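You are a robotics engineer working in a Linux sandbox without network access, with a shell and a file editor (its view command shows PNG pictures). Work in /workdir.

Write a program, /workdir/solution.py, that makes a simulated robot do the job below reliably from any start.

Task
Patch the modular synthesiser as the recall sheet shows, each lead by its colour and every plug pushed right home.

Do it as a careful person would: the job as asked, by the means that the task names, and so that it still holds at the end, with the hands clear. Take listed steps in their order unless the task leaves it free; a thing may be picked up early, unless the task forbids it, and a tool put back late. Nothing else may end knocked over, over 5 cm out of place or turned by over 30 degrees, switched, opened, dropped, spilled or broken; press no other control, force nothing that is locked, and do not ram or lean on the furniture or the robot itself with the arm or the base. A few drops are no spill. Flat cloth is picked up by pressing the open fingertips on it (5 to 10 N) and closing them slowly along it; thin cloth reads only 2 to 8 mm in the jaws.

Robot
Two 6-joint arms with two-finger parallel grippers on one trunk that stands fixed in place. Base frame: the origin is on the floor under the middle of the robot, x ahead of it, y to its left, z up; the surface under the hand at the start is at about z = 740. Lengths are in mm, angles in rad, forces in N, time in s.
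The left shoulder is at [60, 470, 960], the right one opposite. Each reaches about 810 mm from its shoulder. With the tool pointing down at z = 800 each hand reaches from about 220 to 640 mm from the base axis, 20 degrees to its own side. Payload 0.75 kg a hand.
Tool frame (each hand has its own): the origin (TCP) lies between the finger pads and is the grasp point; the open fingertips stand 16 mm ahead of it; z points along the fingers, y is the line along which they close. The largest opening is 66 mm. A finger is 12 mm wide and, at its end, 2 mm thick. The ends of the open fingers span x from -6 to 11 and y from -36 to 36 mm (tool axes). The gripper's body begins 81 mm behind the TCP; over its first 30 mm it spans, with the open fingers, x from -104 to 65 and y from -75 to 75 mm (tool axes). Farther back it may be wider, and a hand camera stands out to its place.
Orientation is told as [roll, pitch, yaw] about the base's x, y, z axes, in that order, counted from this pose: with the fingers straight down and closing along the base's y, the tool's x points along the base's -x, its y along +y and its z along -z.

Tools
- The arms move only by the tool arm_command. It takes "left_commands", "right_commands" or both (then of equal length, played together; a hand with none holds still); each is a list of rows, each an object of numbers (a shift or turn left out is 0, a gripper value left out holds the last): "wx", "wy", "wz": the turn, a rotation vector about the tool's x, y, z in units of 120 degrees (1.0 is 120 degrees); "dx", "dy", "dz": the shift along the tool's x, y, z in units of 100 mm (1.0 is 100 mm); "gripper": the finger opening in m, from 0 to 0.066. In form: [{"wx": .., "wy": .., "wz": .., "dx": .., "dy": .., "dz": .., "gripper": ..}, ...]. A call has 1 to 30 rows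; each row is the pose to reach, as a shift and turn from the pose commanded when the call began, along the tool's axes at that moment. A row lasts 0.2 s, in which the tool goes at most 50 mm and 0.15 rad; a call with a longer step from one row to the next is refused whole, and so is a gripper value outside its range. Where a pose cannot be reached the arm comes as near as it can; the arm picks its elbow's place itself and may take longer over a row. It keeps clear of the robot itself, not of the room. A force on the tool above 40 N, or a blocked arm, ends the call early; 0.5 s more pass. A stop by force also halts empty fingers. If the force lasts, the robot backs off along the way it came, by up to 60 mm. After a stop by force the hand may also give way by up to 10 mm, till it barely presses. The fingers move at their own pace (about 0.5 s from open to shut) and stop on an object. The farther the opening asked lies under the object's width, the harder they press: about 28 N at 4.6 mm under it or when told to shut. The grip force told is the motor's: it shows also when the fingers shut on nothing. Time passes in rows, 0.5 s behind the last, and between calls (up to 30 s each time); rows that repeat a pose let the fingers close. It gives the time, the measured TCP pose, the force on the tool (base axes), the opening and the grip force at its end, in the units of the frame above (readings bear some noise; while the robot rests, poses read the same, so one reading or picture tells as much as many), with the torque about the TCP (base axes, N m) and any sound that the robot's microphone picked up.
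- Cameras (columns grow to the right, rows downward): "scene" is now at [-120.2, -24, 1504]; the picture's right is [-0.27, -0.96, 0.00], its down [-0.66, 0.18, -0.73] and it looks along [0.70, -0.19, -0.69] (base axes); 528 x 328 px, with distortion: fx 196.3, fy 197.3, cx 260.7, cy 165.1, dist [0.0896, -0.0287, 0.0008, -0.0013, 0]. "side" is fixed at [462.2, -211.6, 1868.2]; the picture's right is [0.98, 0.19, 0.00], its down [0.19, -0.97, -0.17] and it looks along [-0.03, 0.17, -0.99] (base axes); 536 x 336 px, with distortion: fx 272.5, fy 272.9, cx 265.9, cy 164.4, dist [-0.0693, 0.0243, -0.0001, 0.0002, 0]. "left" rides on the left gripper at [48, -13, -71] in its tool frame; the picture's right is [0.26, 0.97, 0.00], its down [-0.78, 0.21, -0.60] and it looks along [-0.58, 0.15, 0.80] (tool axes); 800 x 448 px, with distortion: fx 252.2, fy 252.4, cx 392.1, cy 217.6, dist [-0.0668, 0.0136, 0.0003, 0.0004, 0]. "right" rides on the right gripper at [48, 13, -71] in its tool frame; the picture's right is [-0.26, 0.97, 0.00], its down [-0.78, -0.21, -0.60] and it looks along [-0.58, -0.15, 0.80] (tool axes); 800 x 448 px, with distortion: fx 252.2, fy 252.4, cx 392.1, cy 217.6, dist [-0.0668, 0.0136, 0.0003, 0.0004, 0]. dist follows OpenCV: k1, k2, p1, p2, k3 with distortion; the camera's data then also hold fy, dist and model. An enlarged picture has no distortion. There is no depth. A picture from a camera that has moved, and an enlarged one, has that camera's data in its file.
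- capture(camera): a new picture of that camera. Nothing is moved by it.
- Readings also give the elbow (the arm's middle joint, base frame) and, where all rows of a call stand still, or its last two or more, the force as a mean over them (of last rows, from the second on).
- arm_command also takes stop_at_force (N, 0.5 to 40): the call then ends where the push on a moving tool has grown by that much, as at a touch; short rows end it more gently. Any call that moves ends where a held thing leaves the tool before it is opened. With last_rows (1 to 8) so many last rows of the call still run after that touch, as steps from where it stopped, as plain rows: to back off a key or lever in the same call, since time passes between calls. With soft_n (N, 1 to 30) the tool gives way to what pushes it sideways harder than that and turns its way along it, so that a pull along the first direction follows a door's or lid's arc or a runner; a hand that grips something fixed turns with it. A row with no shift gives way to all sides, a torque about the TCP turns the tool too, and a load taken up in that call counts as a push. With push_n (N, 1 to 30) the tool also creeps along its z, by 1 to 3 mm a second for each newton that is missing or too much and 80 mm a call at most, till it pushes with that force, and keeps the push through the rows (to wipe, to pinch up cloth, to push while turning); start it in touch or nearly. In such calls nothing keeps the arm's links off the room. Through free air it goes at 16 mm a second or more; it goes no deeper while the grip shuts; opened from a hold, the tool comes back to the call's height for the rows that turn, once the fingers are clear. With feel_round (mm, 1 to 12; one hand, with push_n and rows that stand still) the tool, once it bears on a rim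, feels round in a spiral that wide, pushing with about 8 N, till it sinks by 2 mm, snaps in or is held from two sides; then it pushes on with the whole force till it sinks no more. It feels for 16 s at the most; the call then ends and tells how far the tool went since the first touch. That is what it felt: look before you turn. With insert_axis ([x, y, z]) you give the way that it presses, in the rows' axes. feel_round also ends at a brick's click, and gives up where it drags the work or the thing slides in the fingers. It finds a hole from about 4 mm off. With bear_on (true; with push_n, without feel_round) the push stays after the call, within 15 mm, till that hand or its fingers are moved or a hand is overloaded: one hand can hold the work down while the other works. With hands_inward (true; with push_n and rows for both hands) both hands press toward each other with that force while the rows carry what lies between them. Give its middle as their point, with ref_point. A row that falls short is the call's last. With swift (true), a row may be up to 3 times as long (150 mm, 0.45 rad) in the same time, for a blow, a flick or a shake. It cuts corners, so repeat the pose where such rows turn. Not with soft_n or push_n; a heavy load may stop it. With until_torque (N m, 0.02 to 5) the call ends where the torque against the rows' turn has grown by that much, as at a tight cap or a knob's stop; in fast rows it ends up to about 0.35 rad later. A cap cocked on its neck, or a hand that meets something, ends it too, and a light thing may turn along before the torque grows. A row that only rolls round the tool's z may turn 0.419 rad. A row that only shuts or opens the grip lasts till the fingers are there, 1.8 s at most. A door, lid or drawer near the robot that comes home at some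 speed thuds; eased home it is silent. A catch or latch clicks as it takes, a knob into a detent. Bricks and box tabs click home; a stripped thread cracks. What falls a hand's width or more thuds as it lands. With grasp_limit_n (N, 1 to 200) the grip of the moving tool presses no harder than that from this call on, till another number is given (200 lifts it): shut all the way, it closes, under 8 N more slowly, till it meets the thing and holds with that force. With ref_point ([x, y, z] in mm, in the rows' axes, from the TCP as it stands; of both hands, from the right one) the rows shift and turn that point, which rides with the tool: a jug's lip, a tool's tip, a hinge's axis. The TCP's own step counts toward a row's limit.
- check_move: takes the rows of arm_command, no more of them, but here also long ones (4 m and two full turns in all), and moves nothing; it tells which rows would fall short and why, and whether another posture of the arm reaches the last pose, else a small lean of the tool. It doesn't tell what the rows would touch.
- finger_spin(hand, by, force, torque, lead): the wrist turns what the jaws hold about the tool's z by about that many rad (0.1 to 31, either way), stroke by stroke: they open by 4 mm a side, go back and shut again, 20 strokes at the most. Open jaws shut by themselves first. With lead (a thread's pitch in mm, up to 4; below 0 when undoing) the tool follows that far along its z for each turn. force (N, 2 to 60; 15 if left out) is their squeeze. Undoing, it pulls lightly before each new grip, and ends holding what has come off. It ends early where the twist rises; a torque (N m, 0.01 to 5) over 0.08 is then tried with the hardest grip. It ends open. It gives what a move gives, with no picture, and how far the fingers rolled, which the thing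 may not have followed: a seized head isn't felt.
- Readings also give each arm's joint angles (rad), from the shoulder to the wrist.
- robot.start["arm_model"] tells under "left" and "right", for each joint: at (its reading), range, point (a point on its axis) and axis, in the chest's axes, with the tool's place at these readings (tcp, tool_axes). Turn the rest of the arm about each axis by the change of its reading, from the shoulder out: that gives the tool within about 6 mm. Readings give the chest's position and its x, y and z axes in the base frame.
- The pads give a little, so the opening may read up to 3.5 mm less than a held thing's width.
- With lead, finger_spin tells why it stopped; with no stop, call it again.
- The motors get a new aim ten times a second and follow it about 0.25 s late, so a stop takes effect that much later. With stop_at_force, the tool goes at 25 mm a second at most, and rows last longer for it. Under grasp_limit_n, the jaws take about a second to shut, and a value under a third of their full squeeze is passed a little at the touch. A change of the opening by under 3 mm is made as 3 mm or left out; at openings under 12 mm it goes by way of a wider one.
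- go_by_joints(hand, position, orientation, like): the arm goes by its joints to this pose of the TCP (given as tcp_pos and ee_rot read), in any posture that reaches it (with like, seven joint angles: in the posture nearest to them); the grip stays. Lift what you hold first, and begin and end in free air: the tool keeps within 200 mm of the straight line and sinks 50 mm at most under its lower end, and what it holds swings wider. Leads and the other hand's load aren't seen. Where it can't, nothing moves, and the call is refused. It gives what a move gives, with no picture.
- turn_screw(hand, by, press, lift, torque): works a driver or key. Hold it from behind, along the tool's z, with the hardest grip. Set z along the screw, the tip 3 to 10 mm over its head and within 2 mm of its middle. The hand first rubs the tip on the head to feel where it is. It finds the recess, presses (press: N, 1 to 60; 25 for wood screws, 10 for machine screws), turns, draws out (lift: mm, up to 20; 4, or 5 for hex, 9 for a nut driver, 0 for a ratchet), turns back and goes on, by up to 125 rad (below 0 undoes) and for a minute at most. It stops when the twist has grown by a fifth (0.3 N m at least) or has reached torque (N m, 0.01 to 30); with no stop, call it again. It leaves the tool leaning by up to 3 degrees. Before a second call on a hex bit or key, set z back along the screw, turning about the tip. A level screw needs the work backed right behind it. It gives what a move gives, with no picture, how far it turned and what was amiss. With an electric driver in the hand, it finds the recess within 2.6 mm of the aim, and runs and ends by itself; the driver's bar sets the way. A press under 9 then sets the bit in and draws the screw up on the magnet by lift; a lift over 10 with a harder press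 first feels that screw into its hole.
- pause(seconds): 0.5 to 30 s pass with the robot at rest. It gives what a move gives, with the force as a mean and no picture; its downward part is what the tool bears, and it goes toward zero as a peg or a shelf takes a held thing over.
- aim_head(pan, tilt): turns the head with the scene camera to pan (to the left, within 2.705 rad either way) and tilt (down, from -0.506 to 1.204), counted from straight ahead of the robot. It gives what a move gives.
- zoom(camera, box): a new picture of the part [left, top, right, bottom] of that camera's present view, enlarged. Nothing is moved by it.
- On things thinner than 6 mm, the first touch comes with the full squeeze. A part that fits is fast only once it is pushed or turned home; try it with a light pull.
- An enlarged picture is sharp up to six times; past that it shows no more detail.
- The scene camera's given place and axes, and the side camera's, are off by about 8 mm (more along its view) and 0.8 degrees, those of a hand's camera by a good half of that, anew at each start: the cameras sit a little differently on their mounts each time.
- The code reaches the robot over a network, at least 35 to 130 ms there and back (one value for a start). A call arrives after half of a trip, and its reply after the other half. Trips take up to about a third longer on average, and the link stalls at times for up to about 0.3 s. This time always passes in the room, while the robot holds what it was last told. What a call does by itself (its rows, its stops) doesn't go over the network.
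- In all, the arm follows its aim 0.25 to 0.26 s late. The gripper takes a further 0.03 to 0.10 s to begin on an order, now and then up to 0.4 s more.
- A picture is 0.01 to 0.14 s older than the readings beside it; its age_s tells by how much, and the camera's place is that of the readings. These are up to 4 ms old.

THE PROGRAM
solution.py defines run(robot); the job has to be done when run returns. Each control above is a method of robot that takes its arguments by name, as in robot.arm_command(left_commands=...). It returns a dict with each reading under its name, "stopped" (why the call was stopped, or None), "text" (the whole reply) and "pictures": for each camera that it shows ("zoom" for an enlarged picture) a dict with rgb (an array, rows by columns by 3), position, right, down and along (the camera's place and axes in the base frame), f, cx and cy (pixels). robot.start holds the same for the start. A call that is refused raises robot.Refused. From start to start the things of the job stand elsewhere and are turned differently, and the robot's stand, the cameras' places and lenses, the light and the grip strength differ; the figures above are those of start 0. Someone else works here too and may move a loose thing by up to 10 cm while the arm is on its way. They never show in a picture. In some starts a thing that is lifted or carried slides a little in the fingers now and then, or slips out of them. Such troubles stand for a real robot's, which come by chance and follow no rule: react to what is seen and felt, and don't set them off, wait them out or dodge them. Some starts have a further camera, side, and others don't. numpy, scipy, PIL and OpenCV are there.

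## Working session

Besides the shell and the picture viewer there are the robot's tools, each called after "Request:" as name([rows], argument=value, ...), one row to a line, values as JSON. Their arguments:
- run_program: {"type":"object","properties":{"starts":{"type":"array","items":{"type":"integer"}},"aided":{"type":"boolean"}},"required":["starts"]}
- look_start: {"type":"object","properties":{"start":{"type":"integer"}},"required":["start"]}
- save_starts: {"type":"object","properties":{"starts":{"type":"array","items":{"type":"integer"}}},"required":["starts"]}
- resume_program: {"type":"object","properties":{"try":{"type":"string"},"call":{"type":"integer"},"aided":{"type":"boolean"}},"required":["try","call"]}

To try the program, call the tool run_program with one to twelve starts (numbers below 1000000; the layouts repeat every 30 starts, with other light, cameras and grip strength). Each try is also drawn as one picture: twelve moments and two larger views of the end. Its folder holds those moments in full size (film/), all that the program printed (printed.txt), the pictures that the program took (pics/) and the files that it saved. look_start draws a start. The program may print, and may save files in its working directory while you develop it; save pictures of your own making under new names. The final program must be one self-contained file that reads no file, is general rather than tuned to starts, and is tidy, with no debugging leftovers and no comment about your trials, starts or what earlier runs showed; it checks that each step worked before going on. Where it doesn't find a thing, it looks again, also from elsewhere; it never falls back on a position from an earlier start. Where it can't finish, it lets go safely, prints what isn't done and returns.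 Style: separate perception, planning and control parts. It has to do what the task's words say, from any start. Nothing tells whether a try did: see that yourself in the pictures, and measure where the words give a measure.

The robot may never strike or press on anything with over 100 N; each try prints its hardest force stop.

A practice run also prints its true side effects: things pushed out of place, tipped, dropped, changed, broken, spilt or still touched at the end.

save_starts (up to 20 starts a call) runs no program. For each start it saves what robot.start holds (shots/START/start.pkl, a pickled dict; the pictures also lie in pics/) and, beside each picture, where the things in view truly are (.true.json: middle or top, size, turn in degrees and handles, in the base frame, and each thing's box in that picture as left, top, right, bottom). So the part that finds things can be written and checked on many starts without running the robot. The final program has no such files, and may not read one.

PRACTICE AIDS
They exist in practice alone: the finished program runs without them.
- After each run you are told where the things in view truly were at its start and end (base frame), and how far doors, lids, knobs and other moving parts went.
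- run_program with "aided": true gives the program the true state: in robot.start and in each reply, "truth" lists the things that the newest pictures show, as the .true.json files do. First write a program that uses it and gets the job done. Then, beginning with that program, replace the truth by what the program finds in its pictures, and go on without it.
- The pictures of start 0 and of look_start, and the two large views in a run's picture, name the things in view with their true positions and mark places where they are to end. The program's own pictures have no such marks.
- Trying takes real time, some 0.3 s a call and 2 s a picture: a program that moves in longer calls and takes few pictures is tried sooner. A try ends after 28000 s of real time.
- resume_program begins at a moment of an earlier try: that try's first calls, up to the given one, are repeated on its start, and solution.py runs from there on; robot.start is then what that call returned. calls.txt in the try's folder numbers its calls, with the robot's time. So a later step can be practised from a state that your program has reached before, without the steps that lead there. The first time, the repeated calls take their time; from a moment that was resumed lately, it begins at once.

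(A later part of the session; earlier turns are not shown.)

```bash
cd /workdir; wc -l src/*.py dev/*.py; ls runs | tail -8; cat dev/mk.sh
```

```text
   120 src/a_head.py
    92 src/b_arm.py
    93 src/c_view.py
   175 src/d_panel.py
   248 src/e_plug.py
    59 src/f_sheet.py
   158 src/k_room.py
   199 src/l_plan.py
   167 src/m_rig.py
   130 src/n_job.py
   338 src/o_hands.py
    81 src/p_job.py
    10 dev/an9.py
    12 dev/balls.py
    21 dev/cam.py
    51 dev/dbg.py
    36 dev/desk.py
    27 dev/ex10.py
    18 dev/ex11.py
    18 dev/ex12.py
    16 dev/ex13.py
    11 dev/ex14.py
    23 dev/ex15.py
    13 dev/ex16.py
    25 dev/ex17.py
    18 dev/ex2.py
    17 dev/ex3.py
    22 dev/ex4.py
    20 dev/ex5.py
    18 dev/ex6.py
    17 dev/ex7.py
    15 dev/ex8.py
    19 dev/ex9.py
    14 dev/fitchk.py
    86 dev/kin.py
     4 dev/lm.py
    27 dev/load.py
    21 dev/mont.py
    49 dev/pan0.py
    25 dev/prof.py
    17 dev/recal0.py
    13 dev/resid.py
    19 dev/ring.py
    16 dev/ring2.py
    10 dev/sh.py
    16 dev/uw.py
  2604 total
022_start4
023_start31
023_start37
024_start31
024_start37
025_start31
025_start35
025_start37
#!/bin/bash
cd /workdir; cat src/*.py dev/dbg.py ${1:+dev/$1.py} > solution.py; python3 -m py_compile solution.py && wc -l solution.py
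```

```bash
cd /workdir; cat src/a_head.py src/b_arm.py src/c_view.py
```

```text
"""Patch the modular synthesiser as its recall sheet shows."""
import collections
import contextlib
import functools
import itertools
import math
import time
from dataclasses import dataclass, field

import cv2
import numpy as np
from scipy import ndimage
from scipy.optimize import least_squares
from scipy.spatial.distance import cdist
from scipy.spatial.transform import Rotation

# --------------------------------------------------------------------------------------------------
# Geometry (mm, rad; a pose is a 4 x 4 matrix)
# --------------------------------------------------------------------------------------------------

UP = np.array([0.0, 0.0, 1.0])
FINGERS_DOWN = np.diag([-1.0, 1.0, -1.0])
deg = np.radians


def unit(v):
    v = np.asarray(v, float)
    return v / np.linalg.norm(v, axis=-1, keepdims=True)


def distance(a, b):
    return np.linalg.norm(np.subtract(a, b), axis=-1)


def angle_between(a, b):
    return np.arccos(np.clip(unit(a) @ unit(b), -1.0, 1.0))


def ramp(value, low, high):
    return np.clip((value - low) / (high - low), 0.0, 1.0)


def wrap(angle):
    return (angle + np.pi) % (2 * np.pi) - np.pi


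def turn(vector):
    return cv2.Rodrigues(np.asarray(vector, float))[0]


def turn_vector(matrix):
    return Rotation.from_matrix(matrix).as_rotvec()


def turn_y(angle):
    c, s = math.cos(angle), math.sin(angle)
    return np.array([[c, 0.0, s], [0.0, 1.0, 0.0], [-s, 0.0, c]])


def turn_z(angle):
    c, s = math.cos(angle), math.sin(angle)
    return np.array([[c, -s, 0.0], [s, c, 0.0], [0.0, 0.0, 1.0]])


def turn_onto(a, b):
    """The smallest rotation that takes direction a to direction b."""
    axis = np.cross(unit(a), unit(b))
    return turn(axis / max(np.linalg.norm(axis), 1e-9) * angle_between(a, b))


def basis(axis):
    """Some right-handed axes whose third one is this."""
    x, y, z = axis
    side = np.array([-y, x, 0.0] if abs(z) < 0.9 else [0.0, -z, y])
    a, b, c = side = side / math.hypot(*side)
    return np.array([side, [y * c - z * b, z * a - x * c, x * b - y * a], axis]).T


def pose(axes=np.eye(3), place=(0.0, 0.0, 0.0)):
    matrix = np.eye(4)
    matrix[:3, :3], matrix[:3, 3] = axes, place
    return matrix


def inverse(matrix):
    return pose(matrix[:3, :3].T, -matrix[:3, :3].T @ matrix[:3, 3])


def apply(matrix, points):
    return np.asarray(points, float) @ matrix[:3, :3].T + matrix[:3, 3]


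def shifted(matrix, shift):
    return pose(matrix[:3, :3], matrix[:3, 3] + shift)


def nudge(six):
    return pose(turn(six[:3]), six[3:])


def blend(a, b, share):
    between = turn_vector(a[:3, :3].T @ b[:3, :3])
    return pose(a[:3, :3] @ turn(between * share), a[:3, 3] + (b[:3, 3] - a[:3, 3]) * share)


def gap_between(a, b):
    """Distance and angle between two poses."""
    cosine = (np.trace(a[:3, :3].T @ b[:3, :3]) - 1) / 2
    return distance(a[:3, 3], b[:3, 3]), np.arccos(np.clip(cosine, -1.0, 1.0))


def heading(azimuth):
    return np.array([np.cos(azimuth), np.sin(azimuth), 0.0])


def tool_axes(azimuth, tilt, roll):
    """Axes of a tool that leans from straight down toward an azimuth, and is rolled about its fingers."""
    return turn_z(azimuth) @ turn_y(-tilt) @ FINGERS_DOWN @ turn_z(roll)


# --------------------------------------------------------------------------------------------------
# Arm model
# --------------------------------------------------------------------------------------------------

SIDES = ("left", "right")
UPPER_ARM, UPPER_ARM_BEND = np.hypot(300.0, 60.0), np.arctan2(60.0, 300.0)
FOREARM, WRIST_TO_TCP = 300.0, 199.7
JOINT_STIFFNESS = 1000 * np.array([180.0, 270.0, 230.0, 24.0, 98.0, 20.0])  # N mm per rad


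class ArmModel:
    """Kinematics of one arm: as its motors read it, and as it truly stands once calibrated."""

    # joint offsets, turn and shift of the shoulder, turn and shift of the camera on its mount
    ERROR_SPREAD = np.r_[deg([1.5, 1.0, 1.0, 4.0, 3.0, 2.0]), deg([0.7, 0.7, 0.1]), [2.0] * 3,
                         deg([0.6] * 3), [3.0] * 3]

    def __init__(self, side, start):
        told = start["arm_model"][side]
        self.side = side
        self.sign = -1 if side == "left" else 1
        self.shoulder = np.add(start["chest position"], told["point"][1])
        self.low, self.high = np.delete(np.array(told["range"]), 2, axis=0).T
        along = unit([-0.5792, -0.1552 * self.sign, 0.8003])
        right = unit([-0.2588 * self.sign, 0.9659, 0.0])
        self.told_mount = pose(np.c_[right, np.cross(along, right), along], [48.0, 12.7 * self.sign, -70.8])
        self.set_errors(np.zeros(len(self.ERROR_SPREAD)))

    def set_errors(self, errors):
        self.errors = errors
        self.offsets = errors[:6]
        self.base = pose(place=self.shoulder) @ nudge(errors[6:12]) @ pose(place=-self.shoulder)
        self.mount = nudge(errors[12:18]) @ self.told_mount

    def chain(self, joints):
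        """Elbow, wrist and tool pose of an ideal arm."""
        waist = turn_z(self.sign * joints[0])
        elbow = self.shoulder + (waist @ turn_y(joints[1] + UPPER_ARM_BEND))[:, 2] * UPPER_ARM
        forearm = waist @ turn_y(joints[1] + joints[2])
        wrist = elbow + forearm[:, 2] * FOREARM
        axes = forearm @ turn_z(self.sign * joints[3]) @ turn_y(joints[4]) @ turn_z(self.sign * joints[5])
        return elbow, wrist, pose(axes, wrist + axes[:, 2] * WRIST_TO_TCP)

    def read_pose(self, joints):
        return self.chain(joints)[2]

    def true_pose(self, joints):
        return self.base @ self.chain(joints + self.offsets)[2]

    def true_camera(self, told_camera, joints):
        told = self.read_pose(joints) @ self.told_mount
        return told_camera @ inverse(told) @ self.true_pose(joints) @ self.mount

    def posture(self, tool, margin=0.08):
        """The joint readings that truly put the tool at this pose, or None if they lie too near a limit."""
        tool = inverse(self.base) @ tool
        x, y, z = tool[:3, 3] - tool[:3, 2] * WRIST_TO_TCP - self.shoulder
        span = math.hypot(x, y, z)
        if not 60.0 < span < UPPER_ARM + FOREARM - 1.0:
            return None
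        waist, slope = math.atan2(y, x), math.atan2(math.hypot(x, y), z)
        lift = slope - math.acos((UPPER_ARM ** 2 + span ** 2 - FOREARM ** 2) / (2 * UPPER_ARM * span)) - UPPER_ARM_BEND
        fore = slope + math.acos((FOREARM ** 2 + span ** 2 - UPPER_ARM ** 2) / (2 * FOREARM * span))
        rest = (turn_z(waist) @ turn_y(fore)).T @ tool[:3, :3]
        joints = np.array([self.sign * waist, lift, fore - lift, self.sign * math.atan2(rest[1, 2], rest[0, 2]),
                           math.acos(min(max(rest[2, 2], -1.0), 1.0)),
                           self.sign * math.atan2(rest[2, 1], -rest[2, 0])]) - self.offsets
        return joints if self.margin(joints) > margin else None

    def margin(self, joints):
        """How far the posture is from the joints' stops, a stretched elbow, a straight wrist and an upturned hand."""
        return min((joints - self.low).min(), (self.high - joints).min(), joints[2] - UPPER_ARM_BEND - 0.2,
                   joints[4] - 0.12, joints[4] + self.offsets[4] - 0.12, np.pi - abs(joints[3] + joints[5]))

    def line(self, joints, target, margin=0.02):
        """The postures along a straight line to a true pose, or None if the arm can't follow it."""
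        here, path = self.true_pose(joints), [joints]
        shift, angle = gap_between(here, target)
        count = int(max(shift / 12.0, angle / 0.08)) + 1
        for step in range(count):
            path.append(self.posture(blend(here, target, (step + 1) / count), margin))
            if path[-1] is None or np.abs(path[-1] - path[-2]).max() > 0.5:
                return None
        return path[1:]

    def give(self, joints, force):
        """How far the joints' aims must lead the joints for the tool to push with this force."""
        here = self.true_pose(joints)[:3, 3]
        levers = np.array([self.true_pose(joints + step)[:3, 3] - here for step in 1e-4 * np.eye(6)]) / 1e-4
        return levers @ force / JOINT_STIFFNESS


# --------------------------------------------------------------------------------------------------
# Perception: pictures
# --------------------------------------------------------------------------------------------------

class View:
    """A picture with its lens and the pose of its camera (x right, y down, z along the view)."""

    def __init__(self, picture):
        self.rgb = np.array(picture["rgb"], np.float32, order="C")
        self.size = np.array(self.rgb.shape[1::-1])
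        self.focal = np.array([picture["f"], picture.get("fy") or picture["f"]], float)
        self.centre = np.array([picture["cx"], picture["cy"]], float)
        self.bend = np.zeros(5) if picture.get("dist") is None else np.asarray(picture["dist"], float)
        u, _, v = np.linalg.svd(np.c_[picture["right"], picture["down"], picture["along"]])
        self.told = pose(u @ v, picture["position"])
        self.camera = self.told
        self.joints = None

    @property
    def eye(self):
        return self.camera[:3, 3]

    def project(self, points, camera=None):
        """Pixels of points; those behind the camera land far outside the picture."""
        local = apply(inverse(self.camera if camera is None else camera), points)
        depth = np.maximum(local[..., 2], 1e-3)
        x, y = np.clip(local[..., 0] / depth, -4, 4), np.clip(local[..., 1] / depth, -4, 4)
        k1, k2, p1, p2, k3 = self.bend
        r = np.minimum(x * x + y * y, 5.0)
        gain = 1 + r * (k1 + r * (k2 + r * k3))
        bent = np.stack([x * gain + 2 * p1 * x * y + p2 * (r + 2 * x * x),
                         y * gain + p1 * (r + 2 * y * y) + 2 * p2 * x * y], axis=-1)
        return np.where(local[..., 2:] > 1.0, bent * self.focal + self.centre, -1e4)

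    def rays(self, pixels):
        pixels = np.asarray(pixels, float)
        lens = np.array([[self.focal[0], 0, self.centre[0]], [0, self.focal[1], self.centre[1]], [0, 0, 1]])
        flat = cv2.undistortPointsIter(pixels.reshape(-1, 1, 2), lens, self.bend, None, None,
                                       (cv2.TERM_CRITERIA_COUNT, 30, 0)).reshape(-1, 2)
        return unit(np.c_[flat, np.ones(len(flat))] @ self.camera[:3, :3].T).reshape(pixels.shape[:-1] + (3,))

    def on_level(self, pixels, height):
        rays = self.rays(pixels)
        return self.eye + rays * ((height - self.eye[2]) / np.minimum(rays[..., 2:], -1e-6))

    def shows(self, points, border=0.0):
        pixels = self.project(points)
        return np.all((pixels >= border) & (pixels <= self.size - 1 - border), axis=-1)

    def scale_at(self, point):
        """Pixels to the millimetre at this point."""
        return self.focal[0] / max((point - self.eye) @ self.camera[:3, 2], 1.0)

    def blank(self, frame, half_x, half_y):
        """Blackens a rectangle on the x-y plane of a frame."""
        steps = np.linspace(-1.0, 1.0, 40)
        pixels = self.project(apply(frame, [(x * half_x, y * half_y, 0.0) for x in steps for y in steps]))
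        if len(pixels := pixels[pixels[:, 0] > -1e4]):
            cv2.fillConvexPoly(self.rgb, cv2.convexHull(pixels.astype(np.int32)), (0, 0, 0))

    def flatten(self, image, frame, xs, ys):
        """The image as it lies on the x-y plane of a frame; rows follow xs, columns follow ys."""
        grid = np.stack(np.broadcast_arrays(xs[:, None], ys[None, :], 0.0), axis=-1)
        return sample(image, self.project(apply(frame, grid)))


def sample(image, pixels):
    """Image values at pixels (an array of two or three dimensions); zero outside the image."""
    pixels = np.asarray(pixels, np.float32)
    if pixels.ndim == 2:
        return sample(image, pixels[None])[0]
    return cv2.remap(image, pixels[..., 0], pixels[..., 1], cv2.INTER_LINEAR)


def peak_offset(before, at, after):
    return (after - before) / np.maximum(2 * (2 * at - before - after), 1e-9)


HAND_LENS = {"rgb": np.zeros((448, 800, 3)), "f": 252.3, "cx": 392.1, "cy": 217.6, "dist": [-0.067, 0.014, 0, 0, 0],
             "position": [0, 0, 0], "right": [1, 0, 0], "down": [0, 1, 0], "along": [0, 0, 1]}
HAND_VIEW = View(HAND_LENS)


def zoom_box(camera, points, margin):
    """The part of a hand camera's picture that holds these points, with a margin in mm."""
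    pixels, size = HAND_VIEW.project(points, camera), HAND_VIEW.size
    spare = margin * HAND_VIEW.focal[0] / distance(points, camera[:3, 3]).min()
    low, high = np.clip(pixels.min(axis=0) - spare, 0, size), np.clip(pixels.max(axis=0) + spare, 0, size)
    half = size * np.clip(((high - low) / size).max(), 1 / 6, 1.0) / 2
    middle = np.clip((low + high) / 2, half, size - half)
    return [int(edge) for edge in np.r_[middle - half, middle + half].round()]
```

```bash
cd /workdir; cat src/d_panel.py
```

```text
# --------------------------------------------------------------------------------------------------
# Perception: the synthesiser's panel
# --------------------------------------------------------------------------------------------------
# The panel frame lies on the panel between the middle jacks: x to the back, y to the left, z up.

TABLE_Z, PANEL_Z = 740.0, 800.0
COLUMN_PITCH, ROW_PITCH = 56.0, 43.0
RING_INNER, RING_OUTER = 3.68, 9.04
MODULES = {"CLOCK": ("BEAT", "HALF"), "ENVELOPE": ("GATE", "OUT"), "WOBBLE": ("SINE", "SQUARE"),
           "OSCILLATOR": ("PITCH", "RAMP", "PULSE"), "FILTER": ("IN", "CUTOFF", "OUT"),
           "AMPLIFIER": ("IN", "LEVEL", "OUT")}
JACK_NAMES = [f"{module} {jack}" for module, jacks in MODULES.items() for jack in jacks]
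JACK_CELLS = np.array([(row, column) for column, jacks in enumerate(MODULES.values()) for row in range(len(jacks))])
JACKS = np.c_[(1 - JACK_CELLS[:, 0]) * ROW_PITCH, (2.5 - JACK_CELLS[:, 1]) * COLUMN_PITCH, np.zeros(len(JACK_CELLS))]


def find_rings(view, frame, half_x, half_y, step, least):
    """Jack rings on the x-y plane of a frame, as rows of x, y and likeness."""
    xs, ys = np.arange(-half_x, half_x, step), np.arange(-half_y, half_y, step)
    flat = view.flatten(view.rgb.mean(axis=2), frame, xs, ys)
    half = int(12.0 / step)
    radius = np.hypot(*np.mgrid[-half:half + 1, -half:half + 1]) * step
    ring = np.clip((radius - RING_INNER) / step + 0.5, 0, 1) * np.clip((RING_OUTER - radius) / step + 0.5, 0, 1)
    match = cv2.matchTemplate(flat, ring.astype(np.float32), cv2.TM_CCOEFF_NORMED)
    variance = cv2.blur(flat * flat, ring.shape) - cv2.blur(flat, ring.shape) ** 2
    hole, rim, ground = (cv2.filter2D(flat, -1, (part / part.sum()).astype(np.float32))
                         for part in (radius < 2.3, np.abs(radius - 6.3) < 1.5, np.abs(radius - 11.5) < 1.0))
    match[((variance < 16.0) | (rim - hole < 0.3 * (rim - ground)))[half:-half, half:-half]] = 0.0
    peaks = (match == ndimage.maximum_filter(match, 2 * half)) & (match > least)
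    i, j = np.nonzero(peaks[1:-1, 1:-1])
    i, j = i + 1, j + 1
    x = xs[i + half] + step * peak_offset(match[i - 1, j], match[i, j], match[i + 1, j])
    y = ys[j + half] + step * peak_offset(match[i, j - 1], match[i, j], match[i, j + 1])
    return np.c_[x, y, match[i, j]]


def grow_lattice(points, first, second):
    """Row and column numbers of the points that lie on the lattice through two neighbours in a row."""
    across = points[second] - points[first]
    down = np.array([across[1], -across[0]]) * ROW_PITCH / COLUMN_PITCH
    cells = (points - points[first]) @ np.linalg.inv(np.array([down, across]))
    members = np.zeros(len(points), bool)
    for span in (1, 2, 3, 5, 5):
        whole = np.round(cells)
        members = (distance(cells, whole) < 0.22) & (np.abs(whole) <= [2, span]).all(axis=1)
        if members.sum() >= 6 and (np.unique(whole[members, 0], return_counts=True)[1] >= 2).sum() >= 2:
            mapping = cv2.findHomography(points[members], whole[members])[0]
            if mapping is not None:
                cells = cv2.perspectiveTransform(points[None], mapping)[0]
    members &= distance(cells, np.round(cells)) < 0.1
    return np.flatnonzero(members), np.round(cells[members]).astype(int)


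def name_rings(points):
    """Pairs of ring and jack numbers, if the rings fit the panel's layout in one way only."""
    best = (0, 0, [])
    for first, second in itertools.permutations(range(len(points)), 2):
        across = points[second] - points[first]
        if not (0.7 * COLUMN_PITCH < -across[1] < 1.3 * COLUMN_PITCH and abs(across[0]) < 0.55 * -across[1]):
            continue
        rings, cells = grow_lattice(points, first, second)
        fits = [np.argwhere(((cells + shift)[:, None] == JACK_CELLS[None]).all(axis=2))
                for shift in itertools.product(range(3), range(5))]
        fits.sort(key=len, reverse=True)
        if len(fits[0]) > best[0]:
            best = (len(fits[0]), len(fits[1]), [(rings[ring], jack) for ring, jack in fits[0]])
    return np.array(best[2]) if best[0] >= 9 and best[0] > best[1] else None


def fit_camera(view, points, pixels, camera):
    def errors(six):
        return (view.project(points, camera @ nudge(six)) - pixels).ravel()
    fit = least_squares(errors, np.zeros(6), loss="soft_l1", f_scale=0.3, x_scale=[0.01] * 3 + [2.0] * 3)
    return camera @ nudge(fit.x), np.sqrt(np.mean(fit.fun ** 2))


@dataclass
class PanelSighting:
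    view: View
    jacks: np.ndarray
    pixels: np.ndarray
    camera_on_panel: np.ndarray

    def ring_colours(self):
        angles = np.linspace(0, 2 * np.pi, 12, endpoint=False)
        spots = JACKS[self.jacks][:, None] + 6.3 * np.c_[np.cos(angles), np.sin(angles), 0 * angles]
        return sample(self.view.rgb, self.view.project(spots.reshape(-1, 3), self.camera_on_panel))


def grey_tint(sightings):
    """The colour cast of a camera, from the jacks' grey rings."""
    colours = np.vstack([sighting.ring_colours() for sighting in sightings]) + 4.0
    return np.median(colours / colours[:, 1:2], axis=0).astype(np.float32)


def sight_panel(view):
    """Where the camera stands over the panel, from the jack rings; None if too few of them show."""
    frame = pose(place=[450.0, 0.0, PANEL_Z])
    rings = find_rings(view, frame, 280.0, 380.0, 1.0, 0.52)
    rings = rings[np.argsort(-rings[:, 2])[:30]]
    pairs = name_rings(rings[:, :2])
    if pairs is None:
        return None
    jacks, found = pairs[:, 1], apply(frame, rings[pairs[:, 0]] * [1, 1, 0])
    frame = pose(place=found.mean(axis=0) - JACKS[jacks].mean(axis=0))
    camera, _ = fit_camera(view, JACKS[jacks], view.project(found), inverse(frame) @ view.camera)
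    for _ in range(2):
        frame = view.camera @ inverse(camera)
        rings = find_rings(view, frame, 65.0, 162.0, 0.5, 0.7) * [1, 1, 0]
        near, jacks = np.nonzero(distance(rings[:, None], JACKS[None]) < 3.0)
        if len(jacks) < 8:
            return None
        pixels = view.project(apply(frame, rings[near]))
        camera, error = fit_camera(view, JACKS[jacks], pixels, camera)
    return PanelSighting(view, jacks, pixels, camera) if error < 0.002 * view.focal[0] else None


def calibrate(arms, sightings):
    """Fit both arms' errors and the panel's place to the sightings; returns the panel frame and the misfits."""
    count = len(ArmModel.ERROR_SPREAD)
    seen = [(arms[side], sighting) for side in arms for sighting in sightings[side]]
    guess = np.mean([(s.view.camera @ inverse(s.camera_on_panel))[:2, 3] for _, s in seen], axis=0)

    def unpack(values):
        for number, arm in enumerate(arms.values()):
            arm.set_errors(values[3 + number * count:][:count] * ArmModel.ERROR_SPREAD)
        return pose(turn_z(values[2] / 100), [guess[0] + values[0], guess[1] + values[1], PANEL_Z])

    def misfits(values):
        panel, rows = unpack(values), []
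        for arm, sighting in seen:
            truly = inverse(panel) @ arm.true_camera(sighting.view.told, sighting.view.joints)
            slip = truly @ inverse(sighting.camera_on_panel)
            spin = (slip[[2, 0, 1], [1, 2, 0]] - slip[[1, 2, 0], [2, 0, 1]]) / 2
            rows.append(np.r_[spin / deg(0.15), slip[:3, 3] / 0.7])
        return np.array(rows)

    start = np.concatenate([np.zeros(3)] + [arm.errors / ArmModel.ERROR_SPREAD for arm in arms.values()])
    fit = least_squares(lambda values: np.r_[misfits(values).ravel(), values[3:]], start, loss="soft_l1", f_scale=2.0)
    return unpack(fit.x), np.sqrt((misfits(fit.x) ** 2).mean(axis=1))


def fit_jack(view, panel, jack, reaches=(3.0, 2.0, 1.0, 0.5)):
    """The middle of a jack from the edges of its ring, and the share of those edges that show."""
    angles = np.linspace(0, 2 * np.pi, 48, endpoint=False)
    radial = np.tile(np.c_[np.cos(angles), np.sin(angles), 0 * angles] @ panel[:3, :3].T, (2, 1))
    radius = np.repeat([RING_OUTER, RING_INNER], len(angles))[:, None]
    rising = np.repeat([-1.0, 1.0], len(angles))[:, None]
    image = cv2.GaussianBlur(view.rgb.mean(axis=2), (0, 0), 0.8)
    expected = apply(panel, JACKS[jack])
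    rings = find_rings(view, pose(panel[:3, :3], expected), 26.0, 26.0, 0.5, 0.45)
    if not len(rings):
        return expected, 0.0
    middle = expected + panel[:3, :2] @ rings[np.argmax(rings[:, 2]), :2]
    scale = view.scale_at(middle)
    for reach in reaches:
        pixels = view.project(middle + radius * radial)
        along = view.project(middle + radius * radial + 0.1 * np.cross(UP, radial)) - pixels
        normals = unit(np.c_[-along[:, 1], along[:, 0]])
        steps = np.arange(-1, 1.01, 0.05) * max(0.5 * reach * scale, 2.0)
        lines = pixels[:, None] + steps[None, :, None] * normals[:, None]
        step = rising * (sample(image, lines + normals[:, None]) - sample(image, lines - normals[:, None]))
        best, rows = 1 + np.argmax(step[:, 1:-1], axis=1), np.arange(len(step))
        fine = np.clip(peak_offset(*(step[rows, best + k] for k in (-1, 0, 1))), -1, 1)
        edges = pixels + (steps[best] + fine * (steps[1] - steps[0]))[:, None] * normals
        weights = ramp(step[rows, best], 3.0, 12.0)

        def misfits(place):
            return np.sum((view.project(place + radius * radial) - edges) * normals, axis=1) / scale

        middle = least_squares(lambda place: np.r_[weights * misfits(place) / (0.1 * reach), (place - expected)[2] / 2.0],
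                               middle, loss="cauchy").x
    return middle, np.mean((np.abs(misfits(middle)) < 0.2) & (weights > 0.3))
```

```bash
cd /workdir; cat src/e_plug.py
```

```text
# --------------------------------------------------------------------------------------------------
# Perception: colours and plugs
# --------------------------------------------------------------------------------------------------

# hue in degrees, its tolerance, least saturation
HUES = {"red": (-3.0, 12.0, 0.7), "yellow": (-56.0, 9.0, 0.95), "green": (-127.0, 25.0, 0.35),
        "blue": (148.0, 22.0, 0.5), "purple": (85.0, 22.0, 0.33)}
COLOURS = (*HUES, "white")

# A plug's outline: distance from the pin's tip, radius.
PIN_LENGTH, PIN_RADIUS, BARREL_END, BARREL_RADIUS, PLUG_LENGTH = 29.4, 3.0, 61.8, 7.0, 74.0
CABLE_LENGTH, CABLE_BEND = 345.0, 34.0
GOOD_FIT = 0.55  # the least share of a plug's outline that has to lie on edges in the picture
PROFILE = np.array([(0.0, 1.8), (1.5, PIN_RADIUS), (PIN_LENGTH, PIN_RADIUS), (PIN_LENGTH, 6.05), (30.9, BARREL_RADIUS),
                    (BARREL_END, BARREL_RADIUS), (65.6, 4.4), (PLUG_LENGTH, 3.3)])


def hue_and_saturation(logs):
    """Hue and saturation from the logarithms of red, green and blue; both are free of brightness."""
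    red, blue = logs[..., 0] - logs[..., 1], logs[..., 2] - logs[..., 1]
    u, v = red - blue / 2, blue * np.sqrt(0.75)
    return np.arctan2(v, u), np.hypot(u, v)


def likeness(rgb, colour):
    """How much pixels look like a lead of this colour, from 0 to 1."""
    angle, saturation = hue_and_saturation(np.log(np.asarray(rgb, np.float32) + 4.0))
    brightest = np.max(rgb, axis=-1)
    if colour == "white":
        return ramp(saturation, 0.3, 0.15) * ramp(brightest, 70.0, 130.0)
    hue, tolerance, least = HUES[colour]
    off = np.abs(wrap(angle - deg(hue))) / deg(tolerance)
    return ramp(off, 1.4, 0.8) * ramp(saturation, 0.8 * least, 1.1 * least) * ramp(brightest, 14.0, 26.0)


@dataclass
class Plug:
    """A plug's pin tip, and its axis from the tip toward the cable."""
    tip: np.ndarray
    axis: np.ndarray

    def at(self, along):
        return self.tip + np.multiply.outer(along, self.axis)

    def moved(self, matrix):
        return Plug(apply(matrix, self.tip), matrix[:3, :3] @ self.axis)

    def varied(self, five):
        """The plug shifted, and tilted about its barrel."""
        axis = unit(basis(self.axis) @ [five[3], five[4], 1.0])
        return Plug(self.at(40.0) + five[:3] - 40.0 * axis, axis)


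# Where a plug's outline is traced: along both its sides, and round three rims (distance, radius, facing, angles).
SIDE_SPOTS = np.r_[np.arange(4.0, 25.0, 3.0), np.arange(32.0, 61.0, 2.4), 62.7, 63.7, 64.7, 68.0, 70.5, 73.0]
RIMS = ((*PROFILE[0], -1, deg([-50, -20, 20, 50])), (*PROFILE[3], -1, deg([-65, -55, -45, -35, 35, 45, 55, 65])),
        (*PROFILE[-1], 1, deg([-45, -15, 15, 45])))
OUTLINE_SPOTS = np.concatenate([SIDE_SPOTS, SIDE_SPOTS] + [np.full(len(rim[3]), rim[0]) for rim in RIMS])
ON_PIN = OUTLINE_SPOTS < PIN_LENGTH


def plug_outline(plug, eye):
    """Points of the plug's outline as seen from the eye, and the outward directions there."""
    along, radius = np.tile(SIDE_SPOTS, 2), np.tile(np.interp(SIDE_SPOTS, *PROFILE.T), 2)
    slope = (np.interp(along + 0.1, *PROFILE.T) - radius) / 0.1
    depth = (plug.tip - eye) @ plug.axis
    away = plug.tip - eye - depth * plug.axis
    cosine = np.clip((slope * (depth + along) - radius) / np.linalg.norm(away), -0.95, 0.95)
    sine = np.sqrt(1 - cosine ** 2) * np.repeat([1, -1], len(SIDE_SPOTS))
    away, side = unit(away), unit(np.cross(plug.axis, away))
    radial = np.outer(cosine, away) + np.outer(sine, side)
    points, outward = [plug.at(along) + radius[:, None] * radial], [radial - np.outer(slope, plug.axis)]
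    for rim_along, rim_radius, facing, angles in RIMS:
        radial = np.outer(np.cos(angles), away * -facing * np.sign(depth + rim_along)) + np.outer(np.sin(angles), side)
        points.append(plug.at(rim_along) + rim_radius * radial)
        normal = np.cross(np.cross(plug.axis, radial), points[-1] - eye)
        outward.append(normal * facing * np.sign(normal @ plug.axis)[:, None])
    return np.vstack(points), unit(np.vstack(outward))


class EdgeFinder:
    """Finds what may be a plug's edges in a view, near those of a guess."""

    def __init__(self, view, colour):
        self.view = view
        self.image = cv2.GaussianBlur(np.sqrt(view.rgb + 4.0), (0, 0), 0.8)
        self.colour = colour

    def find(self, plug, reach):
        """For each point of the outline its pixel, its normal, and the offsets (mm) and strengths of some edges."""
        points, outward = plug_outline(plug, self.view.eye)
        pixels = self.view.project(points)
        along = self.view.project(points + 0.1 * np.cross(unit(points - self.view.eye), outward)) - pixels
        along /= np.maximum(np.linalg.norm(along, axis=1, keepdims=True), 1e-9)
        normals = np.c_[along[:, 1], -along[:, 0]]
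        normals *= np.sign(np.sum(normals * (self.view.project(points + 0.1 * outward) - pixels), axis=1))[:, None]
        scale = self.view.scale_at(plug.at(40.0))
        inset, half = max(round(2.6 * scale), 4), math.ceil(2 * max(reach * scale, 2.0))
        steps = np.arange(-half - inset, half + inset + 1) / 2
        lines = pixels[:, None] + steps[None, :, None] * normals[:, None]
        spread = np.where(np.arange(len(points)) < 2 * len(SIDE_SPOTS), 0.5, 0.2)[:, None, None] * scale * along[:, None]
        profile = np.mean([sample(self.image, lines + share * spread) for share in (-1.5, -0.5, 0.5, 1.5)], axis=0)

        def beside(values, offset):
            return values[:, inset + offset:len(steps) - inset + offset]

        step, like = np.linalg.norm(beside(profile, 2) - beside(profile, -2), axis=2), likeness(np.maximum(profile ** 2 - 4.0, 0.0), self.colour)
        inside, outside = np.maximum(beside(like, -inset), beside(like, -inset // 2)), beside(like, max(inset // 2, 4))
        fitting = np.select([ON_PIN[:, None], OUTLINE_SPOTS[:, None] == PLUG_LENGTH],
                            [0.6 * (1.0 - 0.8 * inside) * (1.0 - 0.8 * outside), 0.6 * inside], (0.3 + 0.7 * inside) * (1.0 - 0.8 * outside))
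        peaks = (step[:, 1:-1] >= step[:, :-2]) & (step[:, 1:-1] > step[:, 2:])
        strength = (ramp(step, 0.25, 1.2) * fitting)[:, 1:-1] * peaks * self.view.shows(points, 3.0)[:, None]
        places = steps[inset + 1:-inset - 1] + peak_offset(step[:, :-2], step[:, 1:-1], step[:, 2:]).clip(-1, 1) / 2
        best = np.argsort(-strength, axis=1)[:, :5]
        return pixels, normals / scale, np.take_along_axis(places, best, 1) / scale, np.take_along_axis(strength, best, 1)


def linearised(plug, errors):
    """The errors of a plug, and their slopes along its five freedoms."""
    now = errors(plug)
    return now, np.array([(errors(plug.varied(step)) - now) / step.sum() for step in np.diag([0.01] * 3 + [0.0002] * 2)]).T


def fit_plug(view, colour, guess, prior, reaches=(4.0, 3.0, 1.5), with_pin=True):
    """Draws a guess onto the plug's edges; returns the plug and the share of its outline that lies on edges."""
    finder, plug, counted = EdgeFinder(view, colour), guess, ~ON_PIN | with_pin
    finest = max(0.11, 0.35 / view.scale_at(plug.at(40.0)))
    for reach in reaches:
        pixels, normals, offsets, strengths = finder.find(plug, reach)
        strengths *= counted[:, None]
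        _, slopes = linearised(plug, lambda p: np.sum((view.project(plug_outline(p, view.eye)[0]) - pixels) * normals, axis=1))
        misfit, pulls = linearised(plug, prior)
        stiffness = pulls.T @ pulls
        scatter = np.linalg.cholesky(np.linalg.inv(slopes.T @ slopes / len(slopes) / (0.25 * reach) ** 2 + stiffness))
        moves = np.random.default_rng(0).normal(size=(150, 5)) @ scatter.T * np.linspace(0.0, 1.3, 150)[:, None]
        for noise in np.r_[np.geomspace(max(0.1 * reach, finest), finest, 6), finest, finest]:
            support = strengths * np.exp(-0.5 * ((offsets - (moves @ slopes.T)[..., None]) / (1.5 * noise)) ** 2)
            weights = support / (support.sum(axis=2, keepdims=True) + 0.08) / (1.5 * noise) ** 2
            moves = np.linalg.solve((slopes.T * weights.sum(axis=2)[:, None]) @ slopes + stiffness,
                                    ((weights * offsets).sum(axis=2) @ slopes - misfit @ pulls)[..., None])[..., 0]
        best = np.argmax(np.log(support.sum(axis=2) + 0.08).sum(axis=1) - 0.5 * ((moves @ pulls.T + misfit) ** 2).sum(axis=1))
        plug = plug.varied(moves[best])
    shown = view.shows(plug_outline(plug, view.eye)[0], 3.0) & counted
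    return plug, ramp(support[best].sum(axis=1), 0.03, 0.2).sum() / max(shown.sum(), counted.sum() / 2)


def plug_pattern():
    """Spots round a plug's barrel (along, across) and how their colour speaks for or against it."""
    parts = [(np.arange(33, 60, 3.7), (-4.5, -1.5, 1.5, 4.5), 1.0), (np.arange(64, 84, 3), (0,), 0.3),
             (np.arange(32, 62, 5), (-10.5, 10.5), -0.8), (np.arange(68, 82, 4), (-7.5, 7.5), -0.3),
             ((18, 21.5, 25), (-5.5, 5.5), -0.4), ((10, 15, 20, 25), (0,), -0.2)]
    spots = [(along - 45.0, across, weight / len(alongs) / len(acrosses))
             for alongs, acrosses, weight in parts for along in alongs for across in acrosses]
    return np.array(spots)[:, :2], np.array(spots)[:, 2]


def sketch_plugs(view, colour, frame, half_x, half_y, sizes=(1.0,)):
    """Rough plugs that lie along the x-y plane of a frame, the likeliest first, each with its merit."""
    xs, ys = np.arange(-half_x, half_x), np.arange(-half_y, half_y)
    flat = view.flatten(likeness(view.rgb, colour).astype(np.float32), frame, xs, ys)
    thick = cv2.blur(flat, (7, 7)) - 0.7 * cv2.blur(flat, (41, 41))
    places = np.argwhere(thick[::2, ::2] > 0.3) * 2
    places = places[np.argsort(-thick[tuple(places.T)])[:4000]]
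    if not len(places):
        return []
    flat, (spots, weights) = cv2.GaussianBlur(flat, (0, 0), 1.0), plug_pattern()
    kinds = list(itertools.product(deg(np.arange(0, 360, 7.5)), sizes))
    merits = np.array([sample(flat, (places[:, None] + size * spots @ turn_z(-angle)[:2, :2])[..., ::-1]) @ weights
                       for angle, size in kinds])
    found, best = [], merits.max(axis=0)
    while best.max() > 0.6 and len(found) < 4:
        number = np.argmax(best)
        angle, size = kinds[np.argmax(merits[:, number])]
        barrel = view.eye + (apply(frame, [*(places[number] + [xs[0], ys[0]]), 0.0]) - view.eye) / size
        axis = frame[:3, :3] @ heading(angle)
        found.append((Plug(barrel - 45.0 * axis, axis), best[number]))
        offsets = (places - places[number]) @ turn_z(angle)[:2, :2]
        best[(np.abs(offsets) < size * np.array([35.0, 11.0])).all(axis=1)] = 0.0
    return found


def near_guess(guess, shift, tilt):
    """A prior that holds a plug's barrel within about so many mm, and its axis within so many rad, of a guess."""
    return lambda plug: np.r_[(plug.at(45.0) - guess.at(45.0)) / shift, (plug.axis - guess.axis) / tilt]


def in_fingers(tool, held, shift, tilt):
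    """A prior that holds a plug midway between the fingers, and near a given place in the tool frame."""
    def errors(plug):
        plug = plug.moved(into)
        return np.r_[(plug.at(spot) - held.at(spot) * [1, 0, 1]) / [shift, 0.5, shift],
                     (plug.axis - held.axis * [1, 0, 1]) / [tilt, 0.012, tilt]]
    into, spot = inverse(tool), grip_spot(held)
    return errors


def grip_spot(held):
    """How far from its tip the fingers hold a plug that is given in the tool frame."""
    return held.tip[0] / -held.axis[0]


def lying_plugs(view, colour, middle, half):
    """The plugs of a colour that lie on the desk within so many mm (x, y) of a place."""
    plugs = []
    for guess, merit in sketch_plugs(view, colour, pose(place=[*middle[:2], TABLE_Z + BARREL_RADIUS]), *half):
        plug, share = fit_plug(view, colour, guess, near_guess(guess, np.array([5.0, 5.0, 1.0]), np.array([0.2, 0.2, 0.04])))
        if merit > 0.8 and share > GOOD_FIT:
            plugs.append(plug)
    return plugs


def find_plug(view, colour, guess, doubt):
    """The plug within about so many mm of a guess, and how well it fits."""
    plug, share = fit_plug(view, colour, guess, near_guess(guess, doubt, 0.03 * doubt))
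    if share > 0.75 or (share > GOOD_FIT and doubt < 5.0):
        return plug, share
    side = unit(np.cross(guess.at(45.0) - view.eye, guess.axis))
    frame = pose(np.c_[guess.axis, side, np.cross(guess.axis, side)], guess.at(45.0))
    sizes = np.exp(np.linspace(-1, 1, 5) * min(doubt / distance(view.eye, guess.at(45.0)), 0.4))
    fits = [(plug, share)]
    for sketch, _ in sketch_plugs(view, colour, frame, doubt + 60.0, doubt + 40.0, sizes):
        if angle_between(sketch.axis, guess.axis) < deg(25.0 + doubt / 2) and distance(sketch.at(45.0), guess.at(45.0)) < 2.5 * doubt + 8:
            fits.append(fit_plug(view, colour, sketch, near_guess(sketch, doubt, 0.4), (5.0, 4.0, 3.0, 1.5)))
    return max(fits, key=lambda fit: fit[1])


def standing_plug(view, colour, mouth):
    """How far the plug in a jack stands proud of its seat, or None if no such plug shows there."""
    fits = []
    for proud in (0.0, 6.0, 12.0, 18.0, 24.0):
        guess = Plug(mouth + (proud - PIN_LENGTH) * UP, UP)
        fits.append(fit_plug(view, colour, guess, near_guess(guess, np.array([0.7, 0.7, 4.0]), 0.02), (4.0, 1.5), False))
    plug, share = max(fits, key=lambda fit: fit[1])
    note(f"standing {colour} {share:.2f}", plug.at(PIN_LENGTH) - mouth, np.degrees(plug.axis[:2]))
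    return plug.at(PIN_LENGTH)[2] - mouth[2] if share > GOOD_FIT else None


def covered_area(view, colours, middle, half):
    """For each pair of leads on the desk, the area in which the second lies across the first."""
    frame, (xs, ys) = pose(place=[*middle[:2], TABLE_Z + 6.0]), (np.arange(-size, size) for size in half)
    masks = {colour: (view.flatten(likeness(view.rgb, colour).astype(np.float32), frame, xs, ys) > 0.5).astype(np.uint8)
             for colour in colours}
    disc = cv2.getStructuringElement(cv2.MORPH_ELLIPSE, (15, 15))
    bridged = {colour: cv2.morphologyEx(mask, cv2.MORPH_CLOSE, disc) for colour, mask in masks.items()}
    return collections.Counter({(under, over): int((bridged[under] & masks[over]).sum())
                                for under, over in itertools.permutations(colours, 2)})
```

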